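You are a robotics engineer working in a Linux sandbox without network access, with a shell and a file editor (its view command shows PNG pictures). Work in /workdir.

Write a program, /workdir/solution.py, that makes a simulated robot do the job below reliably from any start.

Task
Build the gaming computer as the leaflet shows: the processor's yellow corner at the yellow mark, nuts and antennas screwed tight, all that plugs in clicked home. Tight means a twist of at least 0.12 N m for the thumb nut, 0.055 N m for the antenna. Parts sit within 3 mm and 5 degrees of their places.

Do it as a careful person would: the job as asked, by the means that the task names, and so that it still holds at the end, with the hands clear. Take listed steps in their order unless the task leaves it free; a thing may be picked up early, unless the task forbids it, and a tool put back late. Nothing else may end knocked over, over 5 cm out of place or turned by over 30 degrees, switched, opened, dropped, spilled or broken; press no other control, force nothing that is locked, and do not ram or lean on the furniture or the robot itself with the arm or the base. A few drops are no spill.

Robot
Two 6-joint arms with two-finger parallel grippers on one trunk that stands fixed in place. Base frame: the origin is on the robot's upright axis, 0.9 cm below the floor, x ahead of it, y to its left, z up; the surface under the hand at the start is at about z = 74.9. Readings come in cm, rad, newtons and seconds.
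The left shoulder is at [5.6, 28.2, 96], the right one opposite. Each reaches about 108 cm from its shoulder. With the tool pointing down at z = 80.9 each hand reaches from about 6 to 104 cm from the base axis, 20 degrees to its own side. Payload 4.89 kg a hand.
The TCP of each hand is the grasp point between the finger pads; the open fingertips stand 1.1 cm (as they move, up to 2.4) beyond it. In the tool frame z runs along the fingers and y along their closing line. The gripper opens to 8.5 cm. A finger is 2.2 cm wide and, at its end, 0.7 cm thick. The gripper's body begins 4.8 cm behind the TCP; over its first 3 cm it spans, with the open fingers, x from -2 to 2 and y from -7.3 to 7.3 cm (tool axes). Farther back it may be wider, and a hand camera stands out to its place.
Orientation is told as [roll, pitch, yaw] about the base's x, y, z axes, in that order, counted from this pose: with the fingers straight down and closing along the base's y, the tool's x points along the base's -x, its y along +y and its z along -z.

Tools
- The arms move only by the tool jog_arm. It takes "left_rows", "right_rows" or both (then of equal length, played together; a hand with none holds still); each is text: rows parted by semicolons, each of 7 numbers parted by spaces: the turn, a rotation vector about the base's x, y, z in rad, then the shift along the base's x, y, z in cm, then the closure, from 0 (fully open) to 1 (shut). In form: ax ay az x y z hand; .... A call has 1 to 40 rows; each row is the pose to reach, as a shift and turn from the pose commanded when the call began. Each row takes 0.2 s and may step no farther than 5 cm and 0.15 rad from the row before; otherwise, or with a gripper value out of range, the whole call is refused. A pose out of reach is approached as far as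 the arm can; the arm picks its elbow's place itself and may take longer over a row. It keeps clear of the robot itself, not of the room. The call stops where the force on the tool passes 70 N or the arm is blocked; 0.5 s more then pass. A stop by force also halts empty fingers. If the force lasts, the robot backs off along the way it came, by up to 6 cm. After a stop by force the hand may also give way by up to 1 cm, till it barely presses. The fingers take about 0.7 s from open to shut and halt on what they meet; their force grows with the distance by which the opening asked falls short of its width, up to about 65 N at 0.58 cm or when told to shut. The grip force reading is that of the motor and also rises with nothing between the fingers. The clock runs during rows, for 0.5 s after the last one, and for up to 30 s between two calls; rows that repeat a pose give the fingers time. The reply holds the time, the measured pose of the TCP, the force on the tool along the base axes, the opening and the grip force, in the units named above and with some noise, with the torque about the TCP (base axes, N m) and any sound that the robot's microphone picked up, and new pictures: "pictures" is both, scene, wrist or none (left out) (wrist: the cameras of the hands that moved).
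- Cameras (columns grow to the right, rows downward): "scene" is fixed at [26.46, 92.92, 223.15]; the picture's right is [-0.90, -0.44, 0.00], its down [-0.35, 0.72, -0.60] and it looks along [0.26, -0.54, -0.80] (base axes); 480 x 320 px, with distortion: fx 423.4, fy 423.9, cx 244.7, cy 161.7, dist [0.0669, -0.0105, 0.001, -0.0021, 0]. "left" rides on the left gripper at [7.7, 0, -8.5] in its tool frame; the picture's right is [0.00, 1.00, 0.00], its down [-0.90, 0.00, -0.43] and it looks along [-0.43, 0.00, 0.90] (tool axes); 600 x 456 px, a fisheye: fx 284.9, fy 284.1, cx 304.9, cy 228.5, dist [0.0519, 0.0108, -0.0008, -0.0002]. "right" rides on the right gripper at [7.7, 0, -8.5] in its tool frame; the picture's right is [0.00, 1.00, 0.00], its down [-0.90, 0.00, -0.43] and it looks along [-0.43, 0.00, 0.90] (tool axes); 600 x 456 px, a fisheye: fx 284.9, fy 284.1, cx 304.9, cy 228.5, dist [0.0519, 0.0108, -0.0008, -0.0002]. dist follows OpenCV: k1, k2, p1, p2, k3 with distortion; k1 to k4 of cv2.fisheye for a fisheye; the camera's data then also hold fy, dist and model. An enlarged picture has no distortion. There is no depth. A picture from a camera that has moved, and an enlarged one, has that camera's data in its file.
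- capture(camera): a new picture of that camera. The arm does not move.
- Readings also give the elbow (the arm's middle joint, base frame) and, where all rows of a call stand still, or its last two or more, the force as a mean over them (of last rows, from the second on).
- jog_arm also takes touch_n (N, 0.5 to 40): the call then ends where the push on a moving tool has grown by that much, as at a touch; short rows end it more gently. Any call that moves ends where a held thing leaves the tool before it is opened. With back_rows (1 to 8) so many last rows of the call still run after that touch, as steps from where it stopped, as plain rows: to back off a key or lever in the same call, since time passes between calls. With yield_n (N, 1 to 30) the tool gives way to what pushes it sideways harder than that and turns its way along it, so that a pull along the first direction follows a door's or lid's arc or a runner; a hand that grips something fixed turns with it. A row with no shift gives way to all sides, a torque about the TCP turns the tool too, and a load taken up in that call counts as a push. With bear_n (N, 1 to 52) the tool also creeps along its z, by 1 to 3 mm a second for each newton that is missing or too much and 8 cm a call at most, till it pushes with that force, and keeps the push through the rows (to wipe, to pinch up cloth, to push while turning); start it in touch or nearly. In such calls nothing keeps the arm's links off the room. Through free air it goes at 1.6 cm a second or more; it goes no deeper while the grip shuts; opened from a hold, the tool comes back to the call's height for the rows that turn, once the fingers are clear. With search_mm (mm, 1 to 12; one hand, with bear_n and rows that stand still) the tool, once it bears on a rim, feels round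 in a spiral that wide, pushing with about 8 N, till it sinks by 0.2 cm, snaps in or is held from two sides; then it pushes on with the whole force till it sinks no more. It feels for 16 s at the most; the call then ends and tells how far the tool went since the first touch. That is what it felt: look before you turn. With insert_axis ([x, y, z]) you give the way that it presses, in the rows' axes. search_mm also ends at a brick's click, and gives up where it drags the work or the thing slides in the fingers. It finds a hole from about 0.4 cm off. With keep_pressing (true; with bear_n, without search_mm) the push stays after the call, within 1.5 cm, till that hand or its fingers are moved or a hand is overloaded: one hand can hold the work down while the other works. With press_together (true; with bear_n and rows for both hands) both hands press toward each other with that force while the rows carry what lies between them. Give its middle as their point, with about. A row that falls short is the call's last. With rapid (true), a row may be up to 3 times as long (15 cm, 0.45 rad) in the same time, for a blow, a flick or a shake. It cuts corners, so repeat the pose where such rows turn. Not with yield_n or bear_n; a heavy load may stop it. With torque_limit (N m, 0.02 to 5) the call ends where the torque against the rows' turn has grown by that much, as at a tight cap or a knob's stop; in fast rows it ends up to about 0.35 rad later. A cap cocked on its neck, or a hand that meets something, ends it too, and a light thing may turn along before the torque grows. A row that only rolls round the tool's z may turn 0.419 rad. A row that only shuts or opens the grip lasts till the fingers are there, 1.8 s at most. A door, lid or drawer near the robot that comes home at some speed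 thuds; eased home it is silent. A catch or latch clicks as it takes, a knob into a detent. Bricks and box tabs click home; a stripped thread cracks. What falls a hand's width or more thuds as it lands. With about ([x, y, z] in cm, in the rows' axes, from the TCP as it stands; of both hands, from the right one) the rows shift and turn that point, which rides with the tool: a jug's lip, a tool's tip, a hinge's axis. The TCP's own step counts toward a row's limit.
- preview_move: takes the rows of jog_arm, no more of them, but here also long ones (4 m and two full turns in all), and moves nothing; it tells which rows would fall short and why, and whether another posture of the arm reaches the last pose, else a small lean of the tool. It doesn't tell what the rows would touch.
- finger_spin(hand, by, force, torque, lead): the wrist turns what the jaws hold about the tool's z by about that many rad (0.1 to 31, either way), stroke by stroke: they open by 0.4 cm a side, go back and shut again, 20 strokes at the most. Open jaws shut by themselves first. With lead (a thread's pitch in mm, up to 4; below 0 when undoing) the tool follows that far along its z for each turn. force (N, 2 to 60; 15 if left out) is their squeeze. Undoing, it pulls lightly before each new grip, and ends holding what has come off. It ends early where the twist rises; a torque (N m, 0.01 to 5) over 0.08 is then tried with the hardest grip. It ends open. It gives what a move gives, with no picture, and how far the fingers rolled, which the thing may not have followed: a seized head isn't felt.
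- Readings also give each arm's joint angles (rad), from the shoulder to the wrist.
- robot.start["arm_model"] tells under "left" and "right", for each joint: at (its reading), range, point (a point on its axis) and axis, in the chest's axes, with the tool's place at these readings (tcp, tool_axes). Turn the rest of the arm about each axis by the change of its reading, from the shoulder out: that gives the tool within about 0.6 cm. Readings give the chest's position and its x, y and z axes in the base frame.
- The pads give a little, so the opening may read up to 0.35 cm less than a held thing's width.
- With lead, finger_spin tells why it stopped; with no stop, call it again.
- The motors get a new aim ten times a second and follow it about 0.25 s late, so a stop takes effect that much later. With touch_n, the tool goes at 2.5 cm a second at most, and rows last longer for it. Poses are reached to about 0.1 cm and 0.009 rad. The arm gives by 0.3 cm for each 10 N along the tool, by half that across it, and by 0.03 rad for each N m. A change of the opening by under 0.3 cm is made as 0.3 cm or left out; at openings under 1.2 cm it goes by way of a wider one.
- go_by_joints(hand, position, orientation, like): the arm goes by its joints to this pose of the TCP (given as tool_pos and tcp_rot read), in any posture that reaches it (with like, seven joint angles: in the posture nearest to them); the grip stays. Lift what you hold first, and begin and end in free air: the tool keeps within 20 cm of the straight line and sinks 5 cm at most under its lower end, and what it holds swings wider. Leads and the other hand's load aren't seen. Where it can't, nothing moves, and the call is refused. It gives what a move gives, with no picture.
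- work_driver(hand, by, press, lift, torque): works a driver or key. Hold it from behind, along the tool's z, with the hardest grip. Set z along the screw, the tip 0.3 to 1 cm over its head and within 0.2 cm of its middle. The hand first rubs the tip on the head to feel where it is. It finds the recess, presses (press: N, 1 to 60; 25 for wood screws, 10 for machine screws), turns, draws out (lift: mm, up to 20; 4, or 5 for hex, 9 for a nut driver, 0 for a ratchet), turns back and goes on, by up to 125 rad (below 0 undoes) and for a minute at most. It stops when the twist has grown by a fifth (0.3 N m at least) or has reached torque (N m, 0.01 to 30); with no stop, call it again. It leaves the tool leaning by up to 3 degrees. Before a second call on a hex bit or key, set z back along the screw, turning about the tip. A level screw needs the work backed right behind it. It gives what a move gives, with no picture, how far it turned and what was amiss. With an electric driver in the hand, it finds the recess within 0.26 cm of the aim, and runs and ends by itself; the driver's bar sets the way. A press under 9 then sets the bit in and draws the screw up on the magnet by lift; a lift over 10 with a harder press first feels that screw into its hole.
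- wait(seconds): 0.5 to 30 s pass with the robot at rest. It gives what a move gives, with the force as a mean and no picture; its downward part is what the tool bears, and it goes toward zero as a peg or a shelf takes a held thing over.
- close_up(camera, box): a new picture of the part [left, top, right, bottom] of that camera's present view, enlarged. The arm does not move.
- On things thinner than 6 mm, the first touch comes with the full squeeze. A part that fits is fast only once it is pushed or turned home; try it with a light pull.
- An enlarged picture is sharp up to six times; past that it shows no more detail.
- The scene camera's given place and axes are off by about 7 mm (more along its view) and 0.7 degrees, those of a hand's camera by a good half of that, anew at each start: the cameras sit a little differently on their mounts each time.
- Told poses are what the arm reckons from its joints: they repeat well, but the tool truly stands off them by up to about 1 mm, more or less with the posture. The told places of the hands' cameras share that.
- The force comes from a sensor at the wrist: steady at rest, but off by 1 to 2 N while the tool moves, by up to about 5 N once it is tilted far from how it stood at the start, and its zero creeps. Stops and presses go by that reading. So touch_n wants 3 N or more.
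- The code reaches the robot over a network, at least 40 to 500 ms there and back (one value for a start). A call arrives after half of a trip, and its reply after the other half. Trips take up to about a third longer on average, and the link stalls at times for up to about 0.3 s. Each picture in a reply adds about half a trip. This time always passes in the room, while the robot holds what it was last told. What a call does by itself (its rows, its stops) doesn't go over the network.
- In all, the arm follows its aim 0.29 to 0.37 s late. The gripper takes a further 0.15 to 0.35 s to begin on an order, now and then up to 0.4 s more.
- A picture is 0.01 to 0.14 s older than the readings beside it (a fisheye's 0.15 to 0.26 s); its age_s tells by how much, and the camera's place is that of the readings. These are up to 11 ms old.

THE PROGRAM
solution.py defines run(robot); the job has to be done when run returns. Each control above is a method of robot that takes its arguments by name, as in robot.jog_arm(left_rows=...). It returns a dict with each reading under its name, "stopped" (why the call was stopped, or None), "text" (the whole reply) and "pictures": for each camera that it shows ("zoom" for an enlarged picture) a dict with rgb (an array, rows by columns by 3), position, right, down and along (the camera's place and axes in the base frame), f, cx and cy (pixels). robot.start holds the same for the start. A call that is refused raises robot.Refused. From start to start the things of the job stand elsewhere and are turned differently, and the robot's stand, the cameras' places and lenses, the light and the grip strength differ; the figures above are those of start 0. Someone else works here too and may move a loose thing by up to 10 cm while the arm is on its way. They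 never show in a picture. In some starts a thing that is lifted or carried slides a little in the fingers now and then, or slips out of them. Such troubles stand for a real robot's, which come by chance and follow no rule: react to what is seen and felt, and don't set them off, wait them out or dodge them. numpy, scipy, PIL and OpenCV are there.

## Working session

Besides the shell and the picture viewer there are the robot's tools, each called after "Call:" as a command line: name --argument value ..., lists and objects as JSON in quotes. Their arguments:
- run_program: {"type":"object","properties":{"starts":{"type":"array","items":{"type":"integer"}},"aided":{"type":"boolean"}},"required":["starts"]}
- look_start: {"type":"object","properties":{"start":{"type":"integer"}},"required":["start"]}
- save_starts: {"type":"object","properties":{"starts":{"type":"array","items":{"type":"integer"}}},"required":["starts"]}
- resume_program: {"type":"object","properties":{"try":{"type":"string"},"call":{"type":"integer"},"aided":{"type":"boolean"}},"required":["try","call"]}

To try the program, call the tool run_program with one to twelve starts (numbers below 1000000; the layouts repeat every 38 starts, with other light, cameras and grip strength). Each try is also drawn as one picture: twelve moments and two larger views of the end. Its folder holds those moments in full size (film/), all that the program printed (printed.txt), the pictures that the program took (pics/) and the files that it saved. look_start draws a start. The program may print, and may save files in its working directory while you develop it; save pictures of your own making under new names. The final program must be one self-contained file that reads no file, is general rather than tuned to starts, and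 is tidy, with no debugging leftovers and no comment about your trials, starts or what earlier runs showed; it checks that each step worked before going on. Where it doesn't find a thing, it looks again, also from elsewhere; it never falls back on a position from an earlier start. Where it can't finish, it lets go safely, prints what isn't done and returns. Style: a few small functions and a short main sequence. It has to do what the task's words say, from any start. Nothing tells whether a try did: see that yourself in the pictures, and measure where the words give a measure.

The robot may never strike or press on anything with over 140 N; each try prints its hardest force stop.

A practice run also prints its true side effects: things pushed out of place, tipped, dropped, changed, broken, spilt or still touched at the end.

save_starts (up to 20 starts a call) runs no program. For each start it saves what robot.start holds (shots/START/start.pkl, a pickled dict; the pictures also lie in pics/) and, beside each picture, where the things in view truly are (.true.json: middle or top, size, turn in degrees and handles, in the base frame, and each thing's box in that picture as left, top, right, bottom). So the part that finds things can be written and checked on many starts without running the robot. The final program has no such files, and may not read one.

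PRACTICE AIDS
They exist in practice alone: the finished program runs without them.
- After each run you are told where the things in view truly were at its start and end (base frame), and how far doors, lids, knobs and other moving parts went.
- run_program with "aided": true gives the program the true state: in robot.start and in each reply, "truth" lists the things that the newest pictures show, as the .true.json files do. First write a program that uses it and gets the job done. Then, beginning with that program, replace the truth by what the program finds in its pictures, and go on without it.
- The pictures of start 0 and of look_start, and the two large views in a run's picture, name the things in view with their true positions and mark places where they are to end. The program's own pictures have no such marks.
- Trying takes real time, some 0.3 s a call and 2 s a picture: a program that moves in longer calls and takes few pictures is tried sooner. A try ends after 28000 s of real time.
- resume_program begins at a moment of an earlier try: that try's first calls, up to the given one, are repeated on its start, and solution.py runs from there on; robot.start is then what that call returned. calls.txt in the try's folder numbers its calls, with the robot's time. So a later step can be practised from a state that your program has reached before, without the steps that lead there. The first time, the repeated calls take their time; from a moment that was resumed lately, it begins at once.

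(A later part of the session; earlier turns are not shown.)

```bash
cd /workdir && ls -la . src dev runs && wc -l src/* && cat src/a_geom.py src/b_shapes.py
```

```text
.:
total 76
drwxr-xr-x  8 agent agent  4096 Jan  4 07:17 .
drwxr-xr-x 22 root  root   4096 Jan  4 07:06 ..
drwxr-xr-x  2 agent agent  4096 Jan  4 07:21 dev
drwxr-xr-x  2 agent agent  4096 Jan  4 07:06 pics
drwxr-xr-x 10 agent agent  4096 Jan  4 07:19 runs
drwxr-xr-x 30 agent agent  4096 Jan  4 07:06 shots
-rw-r--r--  1 agent agent 38536 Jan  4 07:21 solution.py
drwxr-xr-x  2 agent agent  4096 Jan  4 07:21 src
drwxr-xr-x  3 agent agent  4096 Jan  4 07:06 start0

dev:
total 46292
drwxr-xr-x 2 agent agent     4096 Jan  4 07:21 .
drwxr-xr-x 8 agent agent     4096 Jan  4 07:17 ..
-rw-r--r-- 1 agent agent 23733268 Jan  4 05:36 M0.pk
-rw-r--r-- 1 agent agent     1268 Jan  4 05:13 a1.py
-rw-r--r-- 1 agent agent     1293 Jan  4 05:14 a2.py
-rw-r--r-- 1 agent agent     2157 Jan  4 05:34 ba.py
-rw-r--r-- 1 agent agent     3126 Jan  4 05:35 ba2.py
-rw-r--r-- 1 agent agent      258 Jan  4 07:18 build.py
-rw-r--r-- 1 agent agent     1776 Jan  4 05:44 ds.py
-rw-r--r-- 1 agent agent     5591 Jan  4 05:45 fitlib.py
-rw-r--r-- 1 agent agent  2158748 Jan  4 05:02 fr.png
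-rw-r--r-- 1 agent agent     1600 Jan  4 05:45 frame1.pk
-rw-r--r-- 1 agent agent      278 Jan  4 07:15 frameT.pk
-rw-r--r-- 1 agent agent      293 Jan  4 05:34 he0.pk
-rw-r--r-- 1 agent agent      293 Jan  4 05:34 he006.pk
-rw-r--r-- 1 agent agent      293 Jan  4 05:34 he007.pk
-rw-r--r-- 1 agent agent     2157 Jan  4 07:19 layout.py
-rw-r--r-- 1 agent agent  4403717 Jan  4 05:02 leaf.png
-rw-r--r-- 1 agent agent    38538 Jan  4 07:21 lib.py
-rw-r--r-- 1 agent agent     3092 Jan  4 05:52 lib0.py
-rw-r--r-- 1 agent agent  1468845 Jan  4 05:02 lt.png
-rw-r--r-- 1 agent agent  2452873 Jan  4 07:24 m.png
-rw-r--r-- 1 agent agent     1284 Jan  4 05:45 m1.py
-rw-r--r-- 1 agent agent     1373 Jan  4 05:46 m2.py
-rw-r--r-- 1 agent agent     1704 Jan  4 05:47 m3.py
-rw-r--r-- 1 agent agent     1457 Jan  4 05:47 m4.py
-rw-r--r-- 1 agent agent      475 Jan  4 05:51 m5.py
-rw-r--r-- 1 agent agent     4164 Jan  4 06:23 m6.py
-rw-r--r-- 1 agent agent  3727682 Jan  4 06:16 mA.png
-rw-r--r-- 1 agent agent  3907121 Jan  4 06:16 mB.png
-rw-r--r-- 1 agent agent  3912868 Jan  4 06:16 mC.png
-rw-r--r-- 1 agent agent      656 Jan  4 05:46 mont.py
-rw-r--r-- 1 agent agent    44537 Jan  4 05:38 poses0.pk
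-rw-r--r-- 1 agent agent  1402050 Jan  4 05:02 rt.png
-rw-r--r-- 1 agent agent     1315 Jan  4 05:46 slots.pk
-rw-r--r-- 1 agent agent      853 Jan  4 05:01 stitch.py
-rw-r--r-- 1 agent agent      429 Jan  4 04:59 tab.py
-rw-r--r-- 1 agent agent      824 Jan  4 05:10 tab2.py
-rw-r--r-- 1 agent agent     2537 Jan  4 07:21 vt.py
-rw-r--r-- 1 agent agent      718 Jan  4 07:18 x_survey.py

runs:
total 40
drwxr-xr-x 10 agent agent 4096 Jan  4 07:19 .
drwxr-xr-x  8 agent agent 4096 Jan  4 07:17 ..
drwxr-xr-x  3 agent agent 4096 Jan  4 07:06 002_start1
drwxr-xr-x  3 agent agent 4096 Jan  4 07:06 003_start0
drwxr-xr-x  2 agent agent 4096 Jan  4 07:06 004_start0
drwxr-xr-x  2 agent agent 4096 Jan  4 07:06 006_start0
drwxr-xr-x  2 agent agent 4096 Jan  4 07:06 007_start0
drwxr-xr-x  2 agent agent 4096 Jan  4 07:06 008_start0
drwxr-xr-x  2 agent agent 4096 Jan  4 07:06 009_start0
drwxr-xr-x  4 agent agent 4096 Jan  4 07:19 010_start0

src:
total 56
drwxr-xr-x 2 agent agent  4096 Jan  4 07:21 .
drwxr-xr-x 8 agent agent  4096 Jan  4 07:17 ..
-rw-r--r-- 1 agent agent  4432 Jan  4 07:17 a_geom.py
-rw-r--r-- 1 agent agent 11446 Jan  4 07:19 b_shapes.py
-rw-r--r-- 1 agent agent  5753 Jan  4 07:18 c_arm.py
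-rw-r--r-- 1 agent agent  1039 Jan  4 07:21 d_world.py
-rw-r--r-- 1 agent agent  3843 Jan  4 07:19 e_plan.py
-rw-r--r-- 1 agent agent 12025 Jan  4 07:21 f_vision.py
  125 src/a_geom.py
  211 src/b_shapes.py
  110 src/c_arm.py
   28 src/d_world.py
   71 src/e_plan.py
  201 src/f_vision.py
  746 total
"""Builds the gaming computer of the leaflet with two arms and their hand cameras.

Every thing is a model of boxes and rods. The hand cameras fit these models to their pictures, a planner picks
an arm and a grip that is free of collisions at both ends, and each part is checked once it is in its seat.
Lengths are in cm, angles in rad; poses are 4 x 4 matrices in the base frame.
"""
import functools
import itertools
from dataclasses import dataclass

import cv2
import numpy as np
from scipy.spatial.transform import Rotation

X, Y, Z = np.eye(3)
RANDOM = np.random.default_rng(0)


class Trouble(Exception):
    """A step did not work."""


# ---------------------------------------------------------------------------------------------------- geometry

def pose(shift=(0, 0, 0), turn=(0, 0, 0)):
    """Poses from shifts and rotation vectors."""
    shift, turn = np.broadcast_arrays(np.asarray(shift, float), np.asarray(turn, float))
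    T = np.tile(np.eye(4), shift.shape[:-1] + (1, 1))
    T[..., :3, :3] = Rotation.from_rotvec(turn.reshape(-1, 3).copy()).as_matrix().reshape(shift.shape + (3,))
    T[..., :3, 3] = shift
    return T


def from_axes(x, y, z, origin=(0, 0, 0)):
    u, _, v = np.linalg.svd(np.c_[x, y, z])
    T = np.eye(4)
    T[:3, :3], T[:3, 3] = u @ v, origin
    return T


def scaling(factor):
    return np.diag([factor, factor, factor, 1.0])


def inv(T):
    return np.linalg.inv(T)


def apply(T, points):
    return np.asarray(points, float) @ T[:3, :3].T + T[:3, 3]


def carry(T, rows):
    """Moves items that consist of a point followed by vectors, by one pose or by many."""
    moved = rows @ np.swapaxes(T[..., None, :3, :3], -1, -2)
    moved[..., 0, :] += T[..., None, :3, 3]
    return moved


def about(point, change):
    """The motion that shifts by change[:3] and turns by change[3:] about a point."""
    return pose(point + change[..., :3], change[..., 3:6]) @ pose(-point)


def rotvec(T):
    return Rotation.from_matrix(T[..., :3, :3]).as_rotvec()


def norm(v):
    return np.sqrt(dot(v, v))


def dot(a, b):
    return np.einsum("...i,...i", a, b)


def unit(v):
    return v / (norm(v)[..., None] + 1e-12)


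def gap(A, B):
    """How far apart two poses are: the distance and the angle."""
    return norm(A[..., :3, 3] - B[..., :3, 3]), norm(rotvec(inv(A) @ B))


def corners(solids):
    signs = np.array([(1, *s) for s in itertools.product((-1, 1), repeat=3)])
    return (signs @ solids).reshape(solids.shape[:-3] + (-1, 3))


def clearance(movers, obstacles, enough=1.5):
    """For each set of boxes in movers, its distance from the obstacle boxes (a box: its middle and half axes)."""
    result = np.full(len(movers), float(enough))
    axes, halves = unit(obstacles[:, 1:]), norm(obstacles[:, 1:])
    for first in range(0, len(movers), 200):
        chunk = movers[first:first + 200]
        local = np.tensordot(chunk[:, :, 0], axes, (2, 2)) - dot(obstacles[:, :1], axes)
        rough = norm(np.maximum(abs(local) - halves, 0)) - norm(norm(chunk[:, :, 1:]))[..., None]
        i, j, n = np.nonzero(rough < enough)
        spans, apart = np.concatenate([chunk[i, j, 1:], obstacles[n, 1:]], 1), chunk[i, j, :1] - obstacles[n, :1]
        near = separation(unit(spans), spans, apart) < enough
        i, spans, apart = i[near], spans[near], apart[near]
        crossed = np.cross(spans[:, :3, None], spans[:, None, 3:]).reshape(-1, 9, 3) + 1e-6 * X
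        np.minimum.at(result, first + i, separation(unit(np.concatenate([spans, crossed], 1)), spans, apart))
    return result


def separation(directions, spans, apart):
    return (abs(dot(directions, apart)) - abs(directions @ np.swapaxes(spans, 1, 2)).sum(2)).max(1)


def hidden(points, eye, solids):
    """Which points lie behind one of the boxes, seen from the eye."""
    if not len(points):
        return np.zeros(0, bool)
    sight, offset = unit(points.mean(0) - eye), solids[:, 0] - eye
    solids = solids[norm(np.cross(offset, sight)) < norm(norm(solids[:, 1:])) + norm(np.ptp(points, axis=0))]
    halves = norm(solids[:, 1:])
    axes = unit(solids[:, 1:]) / np.maximum(halves - 0.02, 0.01)[..., None]
    start = np.tensordot(points, axes, (1, 2)) - dot(solids[:, :1], axes)
    way = dot(eye - solids[:, :1], axes) - start + 1e-9
    enter, leave = ((-np.sign(way) - start) / way).max(2), ((np.sign(way) - start) / way).min(2)
    return ((enter < leave) & (leave > 0) & (enter < 0.9)).any(1)


# ------------------------------------------------------------------------------------------------------ shapes

COLOURS = {"black": (52, 51, 50), "grey": (115, 114, 114), "white": (222, 222, 220), "board": (80, 160, 110),
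           "green": (55, 195, 95), "teal": (15, 115, 90), "tray": (90, 120, 165), "blue": (25, 60, 155),
           "purple": (85, 35, 135), "red": (165, 45, 35), "orange": (205, 105, 35), "yellow": (215, 190, 55),
           "gold": (165, 135, 35)}


@dataclass
class Shape:
    """Edge samples (point, direction, two face normals), skin samples (point, normal times area) with their
    colours, boxes that hold the thing and boxes that lie within it."""
    edges: np.ndarray
    skin: np.ndarray
    colours: np.ndarray
    solids: np.ndarray
    cores: np.ndarray

    def moved(self, T):
        return Shape(carry(T, self.edges), carry(T, self.skin), self.colours, carry(T, self.solids),
                     carry(T, self.cores))


def joined(*shapes):
    return Shape(*(np.concatenate(arrays) for arrays in zip(*(vars(shape).values() for shape in shapes))))


def box(x0, x1, y0, y1, z0, z1):
    low, high = np.array([x0, y0, z0]), np.array([x1, y1, z1])
    return np.vstack([(low + high) / 2, np.diag(abs(high - low) / 2)])


def spread(start, end, step):
    count = max(1, int(norm(end - start) / step))
    return start + np.outer((np.arange(count) + 0.5) / count, end - start)


def prism(outline, z0, z1, colour, core=1.0):
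    """An upright convex prism; with no height, a mark that is printed on a face."""
    low = np.c_[outline, np.full(len(outline), z0)]
    rise, middle, size = (z1 - z0) * Z, low.mean(0), np.ptp(low, axis=0)
    normals = unit(np.cross(np.roll(low, -1, 0) - low, Z))
    step = np.clip(size[:2].min() / 8, 0.6, 1.5)
    edges, skin = [], []
    for p, q, normal, before in zip(low, np.roll(low, -1, 0), normals, np.roll(normals, 1, 0)):
        lines = [(p + rise, q + rise, Z, normal), (p, q, -Z, normal), (p, p + rise, normal, before)]
        for start, end, a, b in lines if z1 > z0 else [(p, q, Z, Z)]:
            edges += [(point, unit(end - start), a, b) for point in spread(start, end, 0.3)]
        wall = [point for foot in spread(p, q, step) for point in spread(foot, foot + rise, step)]
        skin += [(point, normal * norm(q - p) * (z1 - z0) / len(wall)) for point in wall if z1 > z0]
    half = size * core / 2
    lid = [point for row in spread(middle - half * X, middle + half * X, step)
           for point in spread(row - half * Y, row + half * Y, step)]
    area = size[0] * size[1] * core / len(lid)
    skin += [(point + rise, Z * area) for point in lid] + [(point, -Z * area) for point in lid if z1 > z0]
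    solids, cores = (np.array([np.vstack([middle + rise / 2, np.diag(size * share + rise) / 2])])[:int(z1 > z0)]
                     for share in (1, core))
    skin = np.array(skin)[:len(skin) if colour else 0]
    return Shape(np.array(edges), skin, np.full(len(skin), colour, "U8"), solids, cores)


def block(x, y, width, depth, z0, z1, colour=None):
    return prism([x, y] + np.array([(-1, -1), (1, -1), (1, 1), (-1, 1)]) * [width / 2, depth / 2], z0, z1, colour)


def rod(x, y, diameter, z0, z1, colour=None):
    angles = np.linspace(0, 2 * np.pi, 12 if diameter < 1 else 24, endpoint=False)
    return prism([x, y] + diameter / 2 * np.c_[np.cos(angles), np.sin(angles)], z0, z1, colour, core=0.7)


def socket(x, y, width, depth, z0, z1, colour, wall=0.34):
    """A rim with a chamfered mouth, for a plug of the given width and depth."""
    return joined(block(x, y, width + 2 * wall, depth + 2 * wall, z0, z1, colour),
                  block(x, y, width + 0.3, depth + 0.3, z1, z1))


def corner_mark(x, y, z):
    return prism(np.array([(x, y), (x + 0.7, y), (x, y + 0.7)]), z, z, "yellow", core=0.4)


def tray(*fittings):
    rims = [block(x, y, w, d, 0, 1.0) for s in (-1, 1) for x, y, w, d in ((12.35 * s, 0, 0.5, 25), (0, 13.35 * s, 23, 0.5))]
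    return joined(block(0, 0, 24.4, 26.4, 0, 0.4, "tray"), *rims, *fittings)


FRAME = joined(
    block(0, 0, 32.9, 20.9, 0, 1.28, "grey"), block(-5.32, 0, 21.85, 19.6, 1.92, 2.09, "board"),
    block(-15, 3.2, 1.59, 12.46, 2.09, 3.68, "white"), block(11.6, 6.2, 8.36, 6.95, 1.3, 3.65, "grey"),
    block(11.6, -4.8, 8.39, 10, 1.3, 1.88, "grey"), socket(9.8, 6.2, 1.2, 0.45, 3.65, 4.52, "black"),
    socket(-7.8, 3.6, 4, 4, 2.09, 2.62, "white"), socket(-8.5, -5, 3.4, 3.4, 2.09, 2.35, "grey", 0.21),
    socket(2.2, -5.8, 5, 0.8, 2.09, 3.08, "black"), socket(2.6, -8.7, 2.2, 0.16, 2.09, 2.88, "black"),
    socket(-8.3, -8.2, 8.4, 0.16, 2.09, 2.88, "black"), corner_mark(-10.7, 0.7, 2.1),
    *(socket(11.6, y, 7, 0.7, 1.88, 3.7, "black") for y in (-8.2, -4.8, -1.4)),
    *(block(x, 2.6, 0.84, 14.01, 2.09, 2.63, "white") for x in (0.8, 3.6)),
    *(rod(x, 3.6, *size, "white") for x in (-12.8, -2.8) for size in ((0.79, 2.09, 3.11), (0.42, 3.11, 4.6))),
    *(rod(-15, y, 0.43, 3.68, 4.69, "gold") for y in (-2, 8.5)))
LEFT_TRAY = tray(block(-7, -8.8, 2.4, 2.4, 0.4, 1.2, "grey"))
RIGHT_TRAY = tray(
    block(6.5, -10, 6.36, 2.11, 0.4, 1.51, "grey"), block(6.5, -6.2, 3.55, 1.49, 0.4, 1.32, "grey"),
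    block(-0.5, -9.5, 2.54, 1.8, 0.4, 1.35, "grey"), block(-2, 10.4, 12.6, 4.3, 0.4, 1.33, "grey"),
    *(block(x, -4, 1.49, 14.6, 0.4, 1.1, "grey") for x in (-9.2, -5.2)),
    *(block(6, y, 8.35, 2.04, 0.4, 2.33, "grey") for y in (-2.2, 1.4, 5)))
STANDING = from_axes(X, Z, -Y)


@dataclass
class Kind:
    """A sort of part, upright with the origin under its middle.

    grips: which of its boxes the jaws take, along which axis, how deep from its top, and at what cost.
    sinks: how far it goes from the mouth of its seat to home. turns: in how many ways it looks the same."""
    shape: Shape
    grips: tuple
    sinks: float
    turns: int = 1
    clicks: bool = False
    torque: float = 0


PROCESSOR = Kind(
    joined(block(0, 0, 3.52, 2.92, 0.17, 0.5, "white"), block(0, 0, 4, 4, 0, 0.17, "board"),
           corner_mark(-1.95, -1.95, 0.18)),
    ((0, 1, 0.27, 0),), 0.3)
COOLER = Kind(
    joined(block(0, 0, 5.5, 11, 0.6, 3.1, "grey"), block(0, 0, 4, 4, 0, 0.6, "orange"),
           block(0, 0, 11.57, 1.55, 0.32, 0.62, "white"), *(rod(x, 0, 0.6, 0.62, 0.62) for x in (-5, 5)),
           *(block(0, y, 4, 0.12, 3.1, 3.1) for y in 0.33 * (np.arange(1, 33) - 16.5)),
           *(block(x, 0, 0.2, 11, 3.1, 3.49, "black") for x in (-2.65, 2.65)),
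           *(block(0, y, 5.5, d, 3.1, 3.49, "black") for y, d in ((-5.4, 0.2), (0, 0.4), (5.4, 0.2)))),
    ((0, 0, 1.5, 0),), 1.5, turns=2)
NUT = Kind(
    joined(rod(0, 0, 1.87, 3.03, 4.44, "gold"), rod(0, 0, 1.1, 0, 3.03, "gold"), rod(0, 0, 0.46, 4.44, 4.44)),
    ((0, 0, 1.3, 0),), 1.2, turns=24, torque=0.12)
FAN = Kind(
    joined(block(0, 0, 5, 5, 0, 1.5, "black"), rod(0, 0, 4.74, 1.5, 1.5, "white")),
    ((0, 0, 0.9, 0),), 0.4, turns=4)
HEAT_SINK = Kind(
    joined(Shape(*(a[:0] for a in (FRAME.edges, FRAME.skin, FRAME.colours)), box(-1.7, 1.7, -1.7, 1.7, 0, 1.5)[None],
                 FRAME.cores[:0]),
           block(0, 0, 3.4, 3.4, 0, 0.3, "blue"), *(block(0, 0.4 * n, 3.37, 0.11, 0.3, 1.5, "blue") for n in range(-4, 5))),
    ((0, 0, 1.0, 0), (0, 1, 1.0, 1)), 0.2, turns=2)
MEMORY = Kind(
    joined(block(0, 0, 0.62, 13.25, 0.66, 3.68, "red"), block(0, 0, 0.73, 10, 3.12, 3.9, "white"),
           block(0, -2.81, 0.13, 7.71, 0, 0.66, "yellow"), block(0, 4.01, 0.13, 5.31, 0, 0.66, "yellow")),
    ((0, 0, 1.3, 0),), 0.54, clicks=True)
SOUND_CARD = Kind(
    joined(block(0, 0, 5.4, 0.15, 0.83, 5, "blue"), block(0, 0, 4.6, 1.04, 0.83, 4.59, "white"),
           block(0, 0, 2.2, 0.16, 0, 0.83, "yellow")),
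    ((1, 1, 1.6, 0), (0, 0, 2.2, 0.5)), 0.79, turns=2, clicks=True)
POWER_MODULE = Kind(
    joined(block(0, 0, 5.28, 1.38, 1.08, 3.4, "yellow"), block(0, 0, 5, 0.8, 0, 1.08, "yellow")),
    ((0, 0, 1.9, 0), (0, 1, 1.9, 0.3)), 0.99, turns=2, clicks=True)
GRAPHICS_CARD = Kind(
    joined(Shape(*(a[:0] for a in (FRAME.edges, FRAME.skin, FRAME.colours)), box(-7.2, 7.2, -1.9, 0.39, 0.83, 6.8)[None],
                 FRAME.cores[:0]),
           block(0, 0, 15, 0.16, 0.85, 6.8, "board"), block(0, -0.99, 14.45, 1.82, 1, 6.55, "black"),
           block(0, 0.235, 14.4, 0.31, 0.85, 6.6, "white"), block(0, -1, 10, 1.2, 6.55, 6.68, "orange"),
           block(-3.69, 0, 1.02, 0.16, 0, 0.85, "yellow"), block(0.66, 0, 7.08, 0.16, 0, 0.85, "yellow"),
           *(rod(x, 3.78, size, 1.9, 1.9, colour).moved(STANDING)
             for x in (-3.6, 3.6) for size, colour in ((5.04, "grey"), (1.63, "orange")))),
    ((0, 1, 2.4, 0),), 0.79, clicks=True)
PLUG = Kind(
    joined(block(0, 0, 1.74, 0.8, 1.12, 4.88, "green"), block(0, 0, 1.2, 0.45, 0, 1.12, "yellow")),
    ((0, 0, 2.2, 0), (0, 1, 2.2, 0.3)), 0.87, turns=2, clicks=True)
ANTENNA = Kind(
    joined(rod(0, 0, 1.26, 1.13, 8.3, "black"), rod(0, 0, 1.27, 0, 1.13, "gold")),
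    ((0, 0, 2.2, 0),), 1.0, turns=24, torque=0.055)


def drive(colour):
    return Kind(block(0, 0, 7, 0.7, 0, 10, colour), ((0, 0, 2.6, 0), (0, 1, 2.6, 0.5)), 1.82, turns=2, clicks=True)


# The leaflet's steps in order: name, kind, tray, place in that tray, seat in the frame.
STEPS = (
    ("processor", PROCESSOR, "left", (-7, -8.8, 1.2), (-7.8, 3.6, 2.3)),
    ("cooler", COOLER, "left", (4.5, -4.5, 0.4), (-7.8, 3.6, 2.8)),
    ("first thumb nut", NUT, "left", (-4.5, -3, 0.4), (-12.8, 3.6, 3.42)),
    ("second thumb nut", NUT, "left", (-9, -3, 0.4), (-2.8, 3.6, 3.42)),
    ("first fan", FAN, "left", (8, 8, 0.4), (-7.8, 6.35, 5.9)),
    ("second fan", FAN, "left", (1.2, 8, 0.4), (-7.8, 0.85, 5.9)),
    ("heat sink", HEAT_SINK, "left", (-6.8, 3.5, 0.4), (-8.5, -5, 2.15)),
    ("first memory stick", MEMORY, "right", (-9.2, -4, 0.48), (0.8, 2.6, 2.09)),
    ("second memory stick", MEMORY, "right", (-5.2, -4, 0.48), (3.6, 2.6, 2.09)),
    ("power module", POWER_MODULE, "right", (6.5, -10, 0.48), (2.2, -5.8, 2.09)),
    ("sound card", SOUND_CARD, "right", (6.5, -6.2, 0.48), (2.6, -8.7, 2.09)),
    ("graphics card", GRAPHICS_CARD, "right", (-2, 10.4, 0.48), (-8.3, -8.2, 2.09)),
    ("purple drive", drive("purple"), "right", (6, -2.2, 0.48), (11.6, -1.4, 1.88)),
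    ("orange drive", drive("orange"), "right", (6, 1.4, 0.48), (11.6, -8.2, 1.88)),
    ("teal drive", drive("teal"), "right", (6, 5, 0.48), (11.6, -4.8, 1.88)),
    ("plug", PLUG, "right", (-0.5, -9.5, 0.48), (9.8, 6.2, 3.65)),
    ("first antenna", ANTENNA, "left", (-4.5, 10, 0.4), (-15, 8.5, 3.68)),
    ("second antenna", ANTENNA, "left", (-9, 10, 0.4), (-15, -2, 3.68)))


def fingertip(opening):
    """How far the fingertips stand beyond the TCP."""
    return np.sqrt(5.7 ** 2 - (opening / 2 - 0.6) ** 2) - 3.27


def gripper(opening):
    """The boxes of a hand in its tool axes, the two pads first."""
    y, tip = opening / 2, fingertip(opening)
    finger = [(1.1, y, y + 0.75, tip - 3.8, tip), (0.75, y + 0.7, y + 1.35, tip - 3.9, tip - 0.65),
              (1.45, y + 0.3, 0.85 * y + 3.8, tip - 5.6, tip - 3.8), (2, y + 0.3, 0.5 * y + 5.3, tip - 7.5, tip - 5.6)]
    body = [(-2, 2, -3.8, 3.8, -8, -4.9), (-2, 2, -7.3, 7.3, -10.8, tip - 7.5), (-5.5, 3.3, -3.8, 3.8, -11.6, -7.9),
            (6.2, 9.8, -1.6, 1.6, -12, -8.1), (3, 7, -1.6, 1.6, -13.5, -10), (-3.9, 3.9, -3.9, 3.9, -30, -10.3)]
    return np.array([box(-x, x, side * y0, side * y1, z0, z1) for x, y0, y1, z0, z1 in finger for side in (-1, 1)]
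                    + [box(*sides) for sides in body])
```

```bash
cd /workdir && cat src/c_arm.py src/d_world.py src/e_plan.py src/f_vision.py
```

```text
# -------------------------------------------------------------------------------------------------------- arms

DOWN = np.diag([-1.0, 1, -1, 1])
UPPER_ARM, FOREARM, SIDE_STEP, WRIST, HAND = 42.5, 39.2, 13.4, 10.0, 24.2
WIDEST = 8.5


def camera_pose(picture):
    return from_axes(picture["right"], picture["down"], picture["along"], picture["position"])


class Arm:
    """One arm. Its posture is told by six numbers: the azimuth of the arm's plane, the wrist's radius and height
    in that plane, and the wrist's pitch, swing and roll."""

    def __init__(self, robot, side):
        self.robot, self.side, self.sign = robot, side, 1 if side == "left" else -1
        self.base = np.array([6, 42 * self.sign, 96.0])
        self.load = self.hold = None
        self.read(robot.start)
        self.aim, self.opening = self.tool, WIDEST
        self.mount, self.lens = inv(self.tool) @ camera_pose(robot.start["pictures"][side]), np.eye(4)

    def read(self, reply):
        turn = Rotation.from_euler("xyz", reply[self.side + "_tcp_rot"]).as_rotvec()
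        self.tool = pose(reply[self.side + "_tool_pos"], turn) @ DOWN
        self.width = reply[self.side + "_gripper_width"]
        self.force = np.array(reply[self.side + "_force"])
        if self.load:
            self.load.pose = self.tool @ self.hold
        return reply

    def posture(self, tool):
        wrist = tool[..., :3, 3] - HAND * tool[..., :3, 2] - self.base
        radius = np.sqrt(np.maximum(dot(wrist[..., :2], wrist[..., :2]) - SIDE_STEP ** 2, 1))
        azimuth = np.arctan2(wrist[..., 1], wrist[..., 0]) + self.sign * np.arctan2(SIDE_STEP, radius)
        local = pose(turn=-azimuth[..., None] * Z) @ tool @ DOWN
        dip, swing, roll = Rotation.from_matrix(local[..., :3, :3]).as_euler("YXZ").T
        return np.stack([azimuth, radius - WRIST * np.cos(dip), wrist[..., 2] + WRIST * np.sin(dip), -dip, swing, roll], -1)

    def wrist_pose(self, posture, pitch):
        azimuth, radius, height = posture.T[:3, ..., None]
        place = radius * X - self.sign * SIDE_STEP * Y + height * Z
        return pose(self.base, azimuth * Z) @ pose(place, -pitch[..., None] * Y)

    def tool_at(self, posture):
        swing, roll = posture.T[4:, ..., None]
        wrist = self.wrist_pose(posture, posture[..., 3])
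        return wrist @ pose(WRIST * X, swing * X) @ pose(-HAND * Z, roll * Z) @ DOWN

    def spare(self, tool):
        """How much reach is left at these poses; below zero where a joint would be beyond its range."""
        _, radius, height, pitch, swing, roll = self.posture(tool).T
        allowed = (abs(roll) < 2.97) & (abs(swing) < 1.15) & (pitch > -1) & (pitch < 2) & (radius > 20)
        return np.where(allowed, UPPER_ARM + FOREARM - 0.8 - np.hypot(radius, height), -9)

    def solids(self, tools, hand=None):
        """The boxes of hand, wrist and forearm at each of these poses."""
        posture, s = self.posture(tools), self.sign
        span = np.minimum(norm(posture[:, 1:3]), UPPER_ARM + FOREARM)
        bend = np.arccos(np.clip((FOREARM ** 2 + span ** 2 - UPPER_ARM ** 2) / (2 * FOREARM * span), -1, 1))
        slope = np.arctan2(posture[:, 2], posture[:, 1]) - bend
        wrist = np.array([box(-5.8, 7, -4, 4, -4, 4), box(-4, 4, 4 * s, 18.5 * s, -4, 4)])
        forearm = np.array([box(-FOREARM, 0, 8.5 * s, 17 * s, -4.2, 4.2)])
        return np.concatenate([carry(tools, gripper(self.width) if hand is None else hand),
                               carry(self.wrist_pose(posture, posture[:, 3]), wrist),
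                               carry(self.wrist_pose(posture, slope), forearm)], 1)

    def jog(self, tools, **options):
        """Plays these poses as rows, in as many calls as it takes or until a call is stopped."""
        for first in range(0, len(tools), 40):
            chunk = np.array(tools[first:first + 40])
            rows = np.c_[rotvec(chunk @ inv(self.aim)), chunk[:, :3, 3] - self.aim[:3, 3],
                         np.full(len(chunk), 1 - self.opening / WIDEST)]
            text = ";".join(" ".join(f"{number:.5f}" for number in row) for row in rows)
            reply = self.read(self.robot.jog_arm(**{self.side + "_rows": text}, **options))
            distance, angle = gap(self.tool, chunk[-1])
            if reply["stopped"] or distance > 0.4 or angle > 0.03:
                self.aim = self.tool
                return dict(reply, stopped=reply["stopped"] or "fell short")
            self.aim = chunk[-1]
        return reply

    def line(self, goal, step=2.0, rest=1, **options):
        """Moves the tool straight to a pose."""
        distance, angle = gap(self.aim, goal)
        count = int(max(distance / step, angle / 0.1)) + 1
        change = np.r_[goal[:3, 3] - self.aim[:3, 3], rotvec(goal @ inv(self.aim))]
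        shares = np.minimum(np.arange(1, count + rest + 1) / count, 1)
        return self.jog(about(self.aim[:3, 3], np.outer(shares, change)) @ self.aim, **options)

    def shift(self, by, **options):
        return self.line(pose(by) @ self.aim, **options)

    def jaws(self, opening):
        self.opening = float(np.clip(opening, 0, WIDEST))
        return self.jog([self.aim] * 2)

    def path(self, postures):
        """The tool's poses along straight lines between postures, at most one row apart."""
        tools = []
        for start, end in zip(postures, postures[1:]):
            probe = self.tool_at(np.linspace(start, end, 13))
            distance, angle = gap(probe[:-1], probe[1:])
            count = int(12 * max(distance.max() / 4.4, angle.max() / 0.135)) + 1
            shares = np.r_[np.arange(count) + 0.5, count] / count
            tools += list(self.tool_at(start + np.outer(shares, end - start)))
        return np.array(tools)


# ------------------------------------------------------------------------------------------------------ things


LEAFLET = block(0, 15.3, 42, 29.7, -0.3, 0, "white").moved(pose(turn=np.pi / 3 * X))


class Thing:
    def __init__(self, name, shape, scale, place):
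        self.name, self.shape, self.scale, self.pose = name, shape.moved(scaling(scale)), scale, place
        self.middle = (corners(self.shape.solids).min(0) + corners(self.shape.solids).max(0)) / 2

    @property
    def centre(self):
        return apply(self.pose, self.middle)

    @property
    def solids(self):
        return carry(self.pose, self.shape.solids)


class Part(Thing):
    def __init__(self, name, kind, holder, nest, seat):
        super().__init__(name, kind.shape, holder.scale, holder.pose @ pose(np.multiply(nest, holder.scale)))
        self.kind, self.holder, self.seat = kind, holder, pose(np.multiply(seat, holder.scale))
        self.turns = pose(turn=np.outer(np.arange(kind.turns) * 2 * np.pi / kind.turns, Z))
        self.done = False


# ---------------------------------------------------------------------------------------------------- planning

SLACK = 0.7
TILTS = np.radians(np.arange(-60, 61, 7.5))


@dataclass
class Grips:
    """Ways to hold a part: the tool's pose in the part's axes, the width between the jaws, the way out of the
    grip, what it costs, and whether the part can be mounted so."""
    tool: np.ndarray
    width: np.ndarray
    out: np.ndarray
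    cost: np.ndarray
    mounts: np.ndarray

    def __getitem__(self, which):
        return Grips(*(values[which] for values in vars(self).values()))

    def hands(self):
        """The boxes of the hand as it comes, with the jaws a little open, and of its pads once they are shut."""
        made = {w: np.concatenate([gripper(w + SLACK), gripper(w + 0.2)[:2]]) for w in set(np.ravel(self.width))}
        return np.array([made[w] for w in np.ravel(self.width)]).reshape(-1, 16, 4, 3)


def side_grips(solid, axis, out, bite):
    """Grips that close along an axis of a box and come in over one of its sides."""
    half, closing = norm(solid[1:]), np.eye(3)[axis]
    sideways, width = np.cross(closing, out), 2 * half[axis]
    room = max(half @ abs(sideways) - 1.2, 0)
    count = int(room / 1.4 + 0.3)
    for offset, tilt, sign in itertools.product(np.arange(-count, count + 1) * room / max(count, 1), TILTS, (1, -1)):
        along = np.sin(tilt) * sideways - np.cos(tilt) * out
        pad = solid[0] + offset * sideways + (half @ abs(out) - bite + 1.1 * (np.cos(tilt) + abs(np.sin(tilt)))) * out
        tool = from_axes(np.cross(sign * closing, along), sign * closing, along, pad + (1.1 - fingertip(width)) * along)
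        yield tool, width, out * (bite + 2), 2 * tilt ** 2 + 0.15 * offset ** 2


@functools.lru_cache(None)
def grips_of(part):
    kind, rows = part.kind, []
    mounting = {(index, axis): (bite * part.scale, cost) for index, axis, bite, cost in kind.grips}
    for (index, solid), axis, out in itertools.product(enumerate(part.shape.solids[:2]), range(3), (X, Y, Z, -X, -Y, -Z)):
        size = 2 * norm(solid[1:])
        if out[axis] == 0 and 0.4 < size[axis] < WIDEST - SLACK and (np.delete(size, axis).min() > 0.6 or kind is PROCESSOR
                                                                     or (index, axis) in mounting):
            mounts = out[2] > 0 and (index, axis) in mounting
            bite, extra = mounting[index, axis] if mounts else (np.clip(size @ abs(out) - 0.25, 0.25, 2.2), 1)
            rows += [(tool, width, way, cost + extra if mounts else cost / 4 + extra, mounts and cost < 4)
                     for tool, width, way, cost in side_grips(solid, axis, out, bite)]
    grips = Grips(*map(np.array, zip(*rows)))
    return grips[clearance(carry(grips.tool, grips.hands()), part.shape.cores, 0.1) > 0.01]


def grip_costs(arm, grips, place, obstacles, rise):
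    """What each grip costs with the part at a place and in each of its alike turns; infinite where it can't be."""
    hands, costs = grips.hands(), np.full((len(place), len(grips.cost)), np.inf)
    for row, T in zip(costs, place):
        tools = T @ grips.tool
        spare = np.minimum(arm.spare(tools), arm.spare(pose(rise * Z) @ tools))
        ok = np.nonzero((spare > 0) & (grips.out @ T[2, :3] > 0.6 * norm(grips.out)))[0]
        if len(ok):
            solids = arm.solids(tools[ok], hands[ok])
            room = np.minimum(clearance(solids[:, [0, 1, 2, 3, 14, 15]], obstacles, 0.6),
                              clearance(np.delete(solids, [0, 1, 2, 3, 14, 15], 1), obstacles, 0.9) - 0.2)
            roll = np.maximum(abs(arm.posture(tools[ok])[:, 5]) - 1.5, 0)
            cost = grips.cost[ok] / 2 + 0.12 * np.maximum(3 - spare[ok], 0) ** 2 + 1.5 * (0.6 - room) + 0.1 * roll ** 2
            row[ok] = np.where(room > 0.08, cost, np.inf)
    return costs


# ------------------------------------------------------------------------------------------------------ vision

DIRECTIONS = 8


def hue_plane(rgb):
    """A colour's place in the plane of hue and saturation, and the logarithm of its brightness."""
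    red, green, blue = np.moveaxis(np.asarray(rgb, np.float32), -1, 0)
    value = np.maximum(np.maximum(red, green), blue) + 12
    return np.stack([red - (green + blue) / 2, 0.87 * (green - blue)], -1) / value[..., None], np.log(value)


class View:
    """An enlarged picture from a hand's camera, with the boxes of the arms that may hide things in it."""

    def __init__(self, picture, arm, blockers):
        self.rgb, self.arm, self.blockers = picture["rgb"], arm, blockers
        self.focal, self.middle, self.told = picture["f"], np.array([picture["cx"], picture["cy"]]), camera_pose(picture)
        self.size = np.array(self.rgb.shape[1::-1])
        self.image = cv2.GaussianBlur(np.sqrt(self.rgb.astype(np.float32) + 12), (0, 0), 0.8)
        self.grain = max(0.12, 2 * float(np.median(norm(np.diff(self.image[::4], axis=1)))))

    @property
    def pose(self):
        return self.told @ self.arm.lens

    @property
    def tool(self):
        return self.told @ inv(self.arm.mount)

    def pixels(self, points):
        """Where points, given in the camera's axes, are in the picture."""
        return self.middle + self.focal * points[..., :2] / np.maximum(points[..., 2:], 1)

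    def shows(self, pixels):
        return ((pixels > 4) & (pixels < self.size - 5)).all(-1)

    def evidence(self):
        """For each named colour and each direction of an edge, how much every pixel speaks for it."""
        hue, light = hue_plane(cv2.GaussianBlur(self.rgb, (0, 0), 0.8))
        layers = []
        for colour in COLOURS.values():
            own_hue, own_light = hue_plane(colour)
            paler = dot(hue - own_hue, own_hue / max(norm(own_hue), 0.2))
            miss = (dot(hue - own_hue, hue - own_hue) - 0.6 * paler ** 2) / 0.13 ** 2 + (light - own_light) ** 2 / 0.5 ** 2
            likely = np.exp(-miss / 2)
            layers.append(np.minimum(np.log(0.35 + 0.65 * likely / min(likely.mean() + 0.01, 0.2)), 1.5))
        slopes = [cv2.Sobel(self.image, -1, *order) / 8 for order in ((1, 0), (0, 1))]
        strength = dot(slopes[0], slopes[0]) + dot(slopes[1], slopes[1])
        for angle in np.arange(DIRECTIONS) * np.pi / DIRECTIONS:
            across = float(np.cos(angle)) * slopes[1] - float(np.sin(angle)) * slopes[0]
            layers.append((dot(across, across) / (strength + 1e-9)) ** 8 * strength / (strength + self.grain ** 2))
        free = np.ones(self.rgb.shape[:2], np.float32)
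        for outline in corners(carry(inv(self.pose), self.blockers)[:, None]):
            if outline[:, 2].min() > 1:
                cv2.fillConvexPoly(free, cv2.convexHull(self.pixels(outline).astype(np.int32)), 0)
        return np.array(layers, np.float32), free

    def softened(self, blur):
        """The evidence at a size that forgives a miss of so many pixels, and the factor that it was shrunk by."""
        layers, free = self.evidence
        shrink, soft = min(1, 1.2 / blur), []
        for index, layer in enumerate(layers):
            if index >= len(COLOURS):
                layer = cv2.dilate(layer, np.ones((2 * round(blur / 2) + 1,) * 2, np.uint8))
                layer = layer - 0.7 * cv2.blur(layer, (int(12 * blur) + 9,) * 2)
            small = cv2.resize(layer * free, None, fx=shrink, fy=shrink, interpolation=cv2.INTER_AREA)
            soft.append(cv2.GaussianBlur(small, (0, 0), 0.8))
        return np.array(soft), shrink

    def crossings(self, pixels, tangents, reach):
        """Across each model edge: the offsets of the picture's edges and their strengths, in half pixels' steps."""
        normals, offsets = tangents[:, ::-1] * [-1, 1], np.arange(-reach - 1, reach + 1.1, 0.5)
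        lines = pixels[:, None] + offsets[:, None] * normals[:, None]
        profile = np.mean([cv2.remap(self.image, (lines + s * tangents[:, None]).astype(np.float32), None, cv2.INTER_LINEAR,
                                     borderMode=cv2.BORDER_REPLICATE) for s in (-3, -1, 1, 3)], 0)
        slope = norm(profile[:, 2:] - profile[:, :-2])
        before, peak, after = slope[:, :-2], slope[:, 1:-1], slope[:, 2:]
        fine = np.clip(0.25 * (before - after) / (before + after - 2 * peak - 1e-6), -0.25, 0.25)
        return offsets[2:-2] + fine, (peak > before) * (peak >= after) * peak ** 2 / (peak ** 2 + self.grain ** 2)


def outlined(edges):
    """Which edge samples, given in a camera's axes, are creases that face it or lie on the outline."""
    a, b = dot(edges[..., 0, :], edges[..., 2, :]) < 0, dot(edges[..., 0, :], edges[..., 3, :]) < 0
    bend = dot(edges[..., 2, :], edges[..., 3, :]) / dot(edges[..., 2, :], edges[..., 2, :])
    return np.where((bend > 0.5) & (bend < 0.999), a ^ b, a | b)


def bare(shape):
    """Edge and skin samples without those that the shape itself covers."""
    axes = shape.cores[:, 1:] / dot(shape.cores[:, 1:], shape.cores[:, 1:])[..., None]

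    def outside(points):
        return (abs(np.tensordot(points, axes, (1, 2)) - dot(shape.cores[:, :1], axes)).max(2) > 0.99).all(1)

    open_edges = outside(shape.edges[:, 0] + 0.05 * shape.edges[:, 3])
    open_skin = np.all([outside(shape.skin[:, 0] + d * unit(shape.skin[:, 1])) for d in (0.05, 0.35, 0.7)], 0)
    return shape.edges[open_edges], shape.skin[open_skin], shape.colours[open_skin]


def likeness(views, shape, poses, slack, samples=120):
    """How well the shape's colours and edges fit the pictures at each pose, give or take slack cm."""
    edges, skin, colours = bare(shape)
    area = norm(skin[:, 1])
    chosen = RANDOM.choice(len(skin), samples, p=area / area.sum())
    skin, colours = skin[chosen], np.array([list(COLOURS).index(name) for name in colours[chosen]])
    edges = edges[RANDOM.permutation(len(edges))[:samples]]
    sums = np.zeros((2, 2, len(poses)))
    for view in views:
        local = (inv(view.pose) @ poses).astype(np.float32)
        layers, shrink = view.softened(max(slack * view.focal / np.median(norm(local[:, :3, 3])), 1))

        def tally(layer, pixels, counts):
            column, row = np.clip((pixels + 0.5) * shrink, 0, np.array(layers.shape[:0:-1]) - 1).astype(int).transpose(2, 0, 1)
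            inside = counts & view.shows(pixels)
            return (layers[layer, row, column] * inside).sum(1), (inside.sum(1) + counts.sum(1)) / 2 + 1

        for part in np.array_split(np.arange(len(poses)), len(poses) * samples // 200000 + 1):
            faces, lines = carry(local[part], skin.astype(np.float32)), carry(local[part], edges.astype(np.float32))
            sums[0][:, part] += tally(colours, view.pixels(faces[:, :, 0]), dot(faces[:, :, 0], faces[:, :, 1]) < 0)
            pixels = view.pixels(lines[:, :, 0])
            run = view.pixels(lines[:, :, 0] + 0.1 * lines[:, :, 1]) - pixels
            direction = np.rint(np.arctan2(run[..., 1], run[..., 0]) * DIRECTIONS / np.pi).astype(int) % DIRECTIONS
            sums[1][:, part] += tally(len(COLOURS) + direction, pixels, outlined(lines))
    return sums[0, 0] / sums[0, 1] + 3 * sums[1, 0] / sums[1, 1]


def search(views, shape, poses, jitter):
    """The likeliest poses near a coarse set of guesses, best first, with their scores. jitter: how far off a guess
    may be, as a shift, a turn and a change of size."""
    middle, slack = corners(shape.solids).mean(0), max(jitter[:3])
    scores = likeness(views, shape, poses, slack)
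    for share, kept in ((1, 60), (0.6, 30), (0.35, 15), (0.2, 8), (0.1, 5)):
        poses = np.repeat(poses[np.argsort(-scores)[:kept], None], 2400 // kept, 1)
        change = RANDOM.normal(size=poses.shape[:2] + (7,)) * np.multiply(jitter, share)
        change[:, 0] = 0
        poses = about(poses[..., :3, :3] @ middle + poses[..., :3, 3], change) @ poses
        poses[..., :3, :3] *= 1 + change[..., 6, None, None]
        scores = likeness(views, shape, poses.reshape(-1, 4, 4), 0.6 * share * slack, 300).reshape(len(poses), -1)
        poses, scores = poses[np.arange(len(poses)), scores.argmax(1)], scores.max(1)
    return poses[np.argsort(-scores)], np.sort(scores)[::-1]


def edge_rows(view, shape, blockers, place, nudged):
    """The model's visible edge samples in one picture: pixels, tangents, and how they move with each unknown."""
    edges = carry(place, shape.edges)
    seen = np.nonzero(outlined(edges) & view.shows(view.pixels(edges[:, 0])) & (edges[:, 0, 2] > 2))[0]
    facing = dot(edges[seen, :1], edges[seen, 2:]) < 0
    solids = np.concatenate([carry(place, shape.cores), carry(inv(view.pose), blockers)])
    seen = seen[~hidden(edges[seen, 0] + 0.03 * (edges[seen, 2:] * facing[..., None]).sum(1), np.zeros(3), solids)]
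    points, pixels = shape.edges[seen, 0], view.pixels(edges[seen, 0])
    tangents = unit(view.pixels(edges[seen, 0] + 0.01 * edges[seen, 1]) - pixels)
    slopes = np.array([dot(view.pixels(apply(T, points)) - pixels, tangents[:, ::-1] * [-1, 1]) for T in nudged]).T
    return pixels, tangents, slopes, np.hypot(0.7, 0.02 * view.focal / edges[seen, 0, 2])


def best_start(strengths, slopes):
    """Of many random values of the unknowns, those that put most model edges on edges of the pictures."""
    rows = RANDOM.permutation(len(slopes))[:700]
    strengths, slopes = strengths[rows].astype(np.float32), 2 * slopes[rows]
    guesses, length = np.zeros((1, slopes.shape[1])), strengths.shape[1]
    for share in (1, 0.5, 0.25, 0.12, 0.06, 0.03):
        steps = RANDOM.normal(size=(3000 // len(guesses),) + guesses.shape)
        guesses = np.vstack([guesses, *(guesses + share * steps * RANDOM.uniform(0.1, 1.3, steps.shape[:2] + (1,)))])
        blur = max(2.5, 0.2 * share * np.median(norm(slopes)))
        table = np.minimum(cv2.GaussianBlur(strengths, (0, 1), blur) * 2.5 * blur, 1)
        table = np.pad(table - table.mean(1, keepdims=True), ((0, 0), (1, 1)))
        columns = np.clip(guesses @ slopes.T + length / 2 + 1, 0, length + 1).astype(int)
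        scores = table[np.arange(len(rows)), columns].mean(1) - 0.004 * dot(guesses, guesses)
        guesses = guesses[np.argsort(-scores)[:40]]
    return guesses[0]


def fit(sightings, places, sigma, wide=True):
    """Fits unknowns, each near zero within its sigma, so that model edges lie on the pictures' edges.

    sightings: (view, shape, boxes that may hide it). places(x): each shape's pose in its camera's axes.
    Returns the unknowns and the share of the model's edges that were found."""
    x, nudges = np.zeros(len(sigma)), 0.01 * np.eye(len(sigma))
    for stage in range(3):
        variants = np.array([places((x + nudge) * sigma) for nudge in nudges])
        rows = [(sighting[0], *edge_rows(*sighting, T, variants[:, n]))
                for n, (sighting, T) in enumerate(zip(sightings, places(x * sigma)))]
        rows = [row for row in rows if len(row[1])]
        if sum(len(row[1]) for row in rows) < 12:
            return x * sigma, 0.0
        slopes, doubt = 100 * np.vstack([row[3] for row in rows]), np.hstack([row[4] for row in rows])
        reach = int(np.clip(3 * np.percentile(norm(slopes), 80), 6, 90)) if wide and stage == 0 else 6
        offsets, strengths = map(np.vstack, zip(*(view.crossings(pixels, tangents, reach) for view, pixels, tangents, *_ in rows)))
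        step = best_start(strengths, slopes) if wide and stage == 0 else np.zeros(len(x))
        for width in (2, 1.5, 1.2, 1, 0.9, 0.9, 0.9):
            weights = strengths * np.exp(-0.5 * ((offsets - (slopes @ step)[:, None]) / (width * doubt[:, None])) ** 2)
            found = weights.sum(1)
            weighted = slopes.T * 0.15 * found / (found + 0.15) / doubt ** 2
            step = np.linalg.solve(weighted @ slopes + np.eye(len(x)), weighted @ ((weights * offsets).sum(1) / (found + 1e-9)) - x)
        x = x + step
    return x * sigma, float(np.minimum(found, 1).mean())
```

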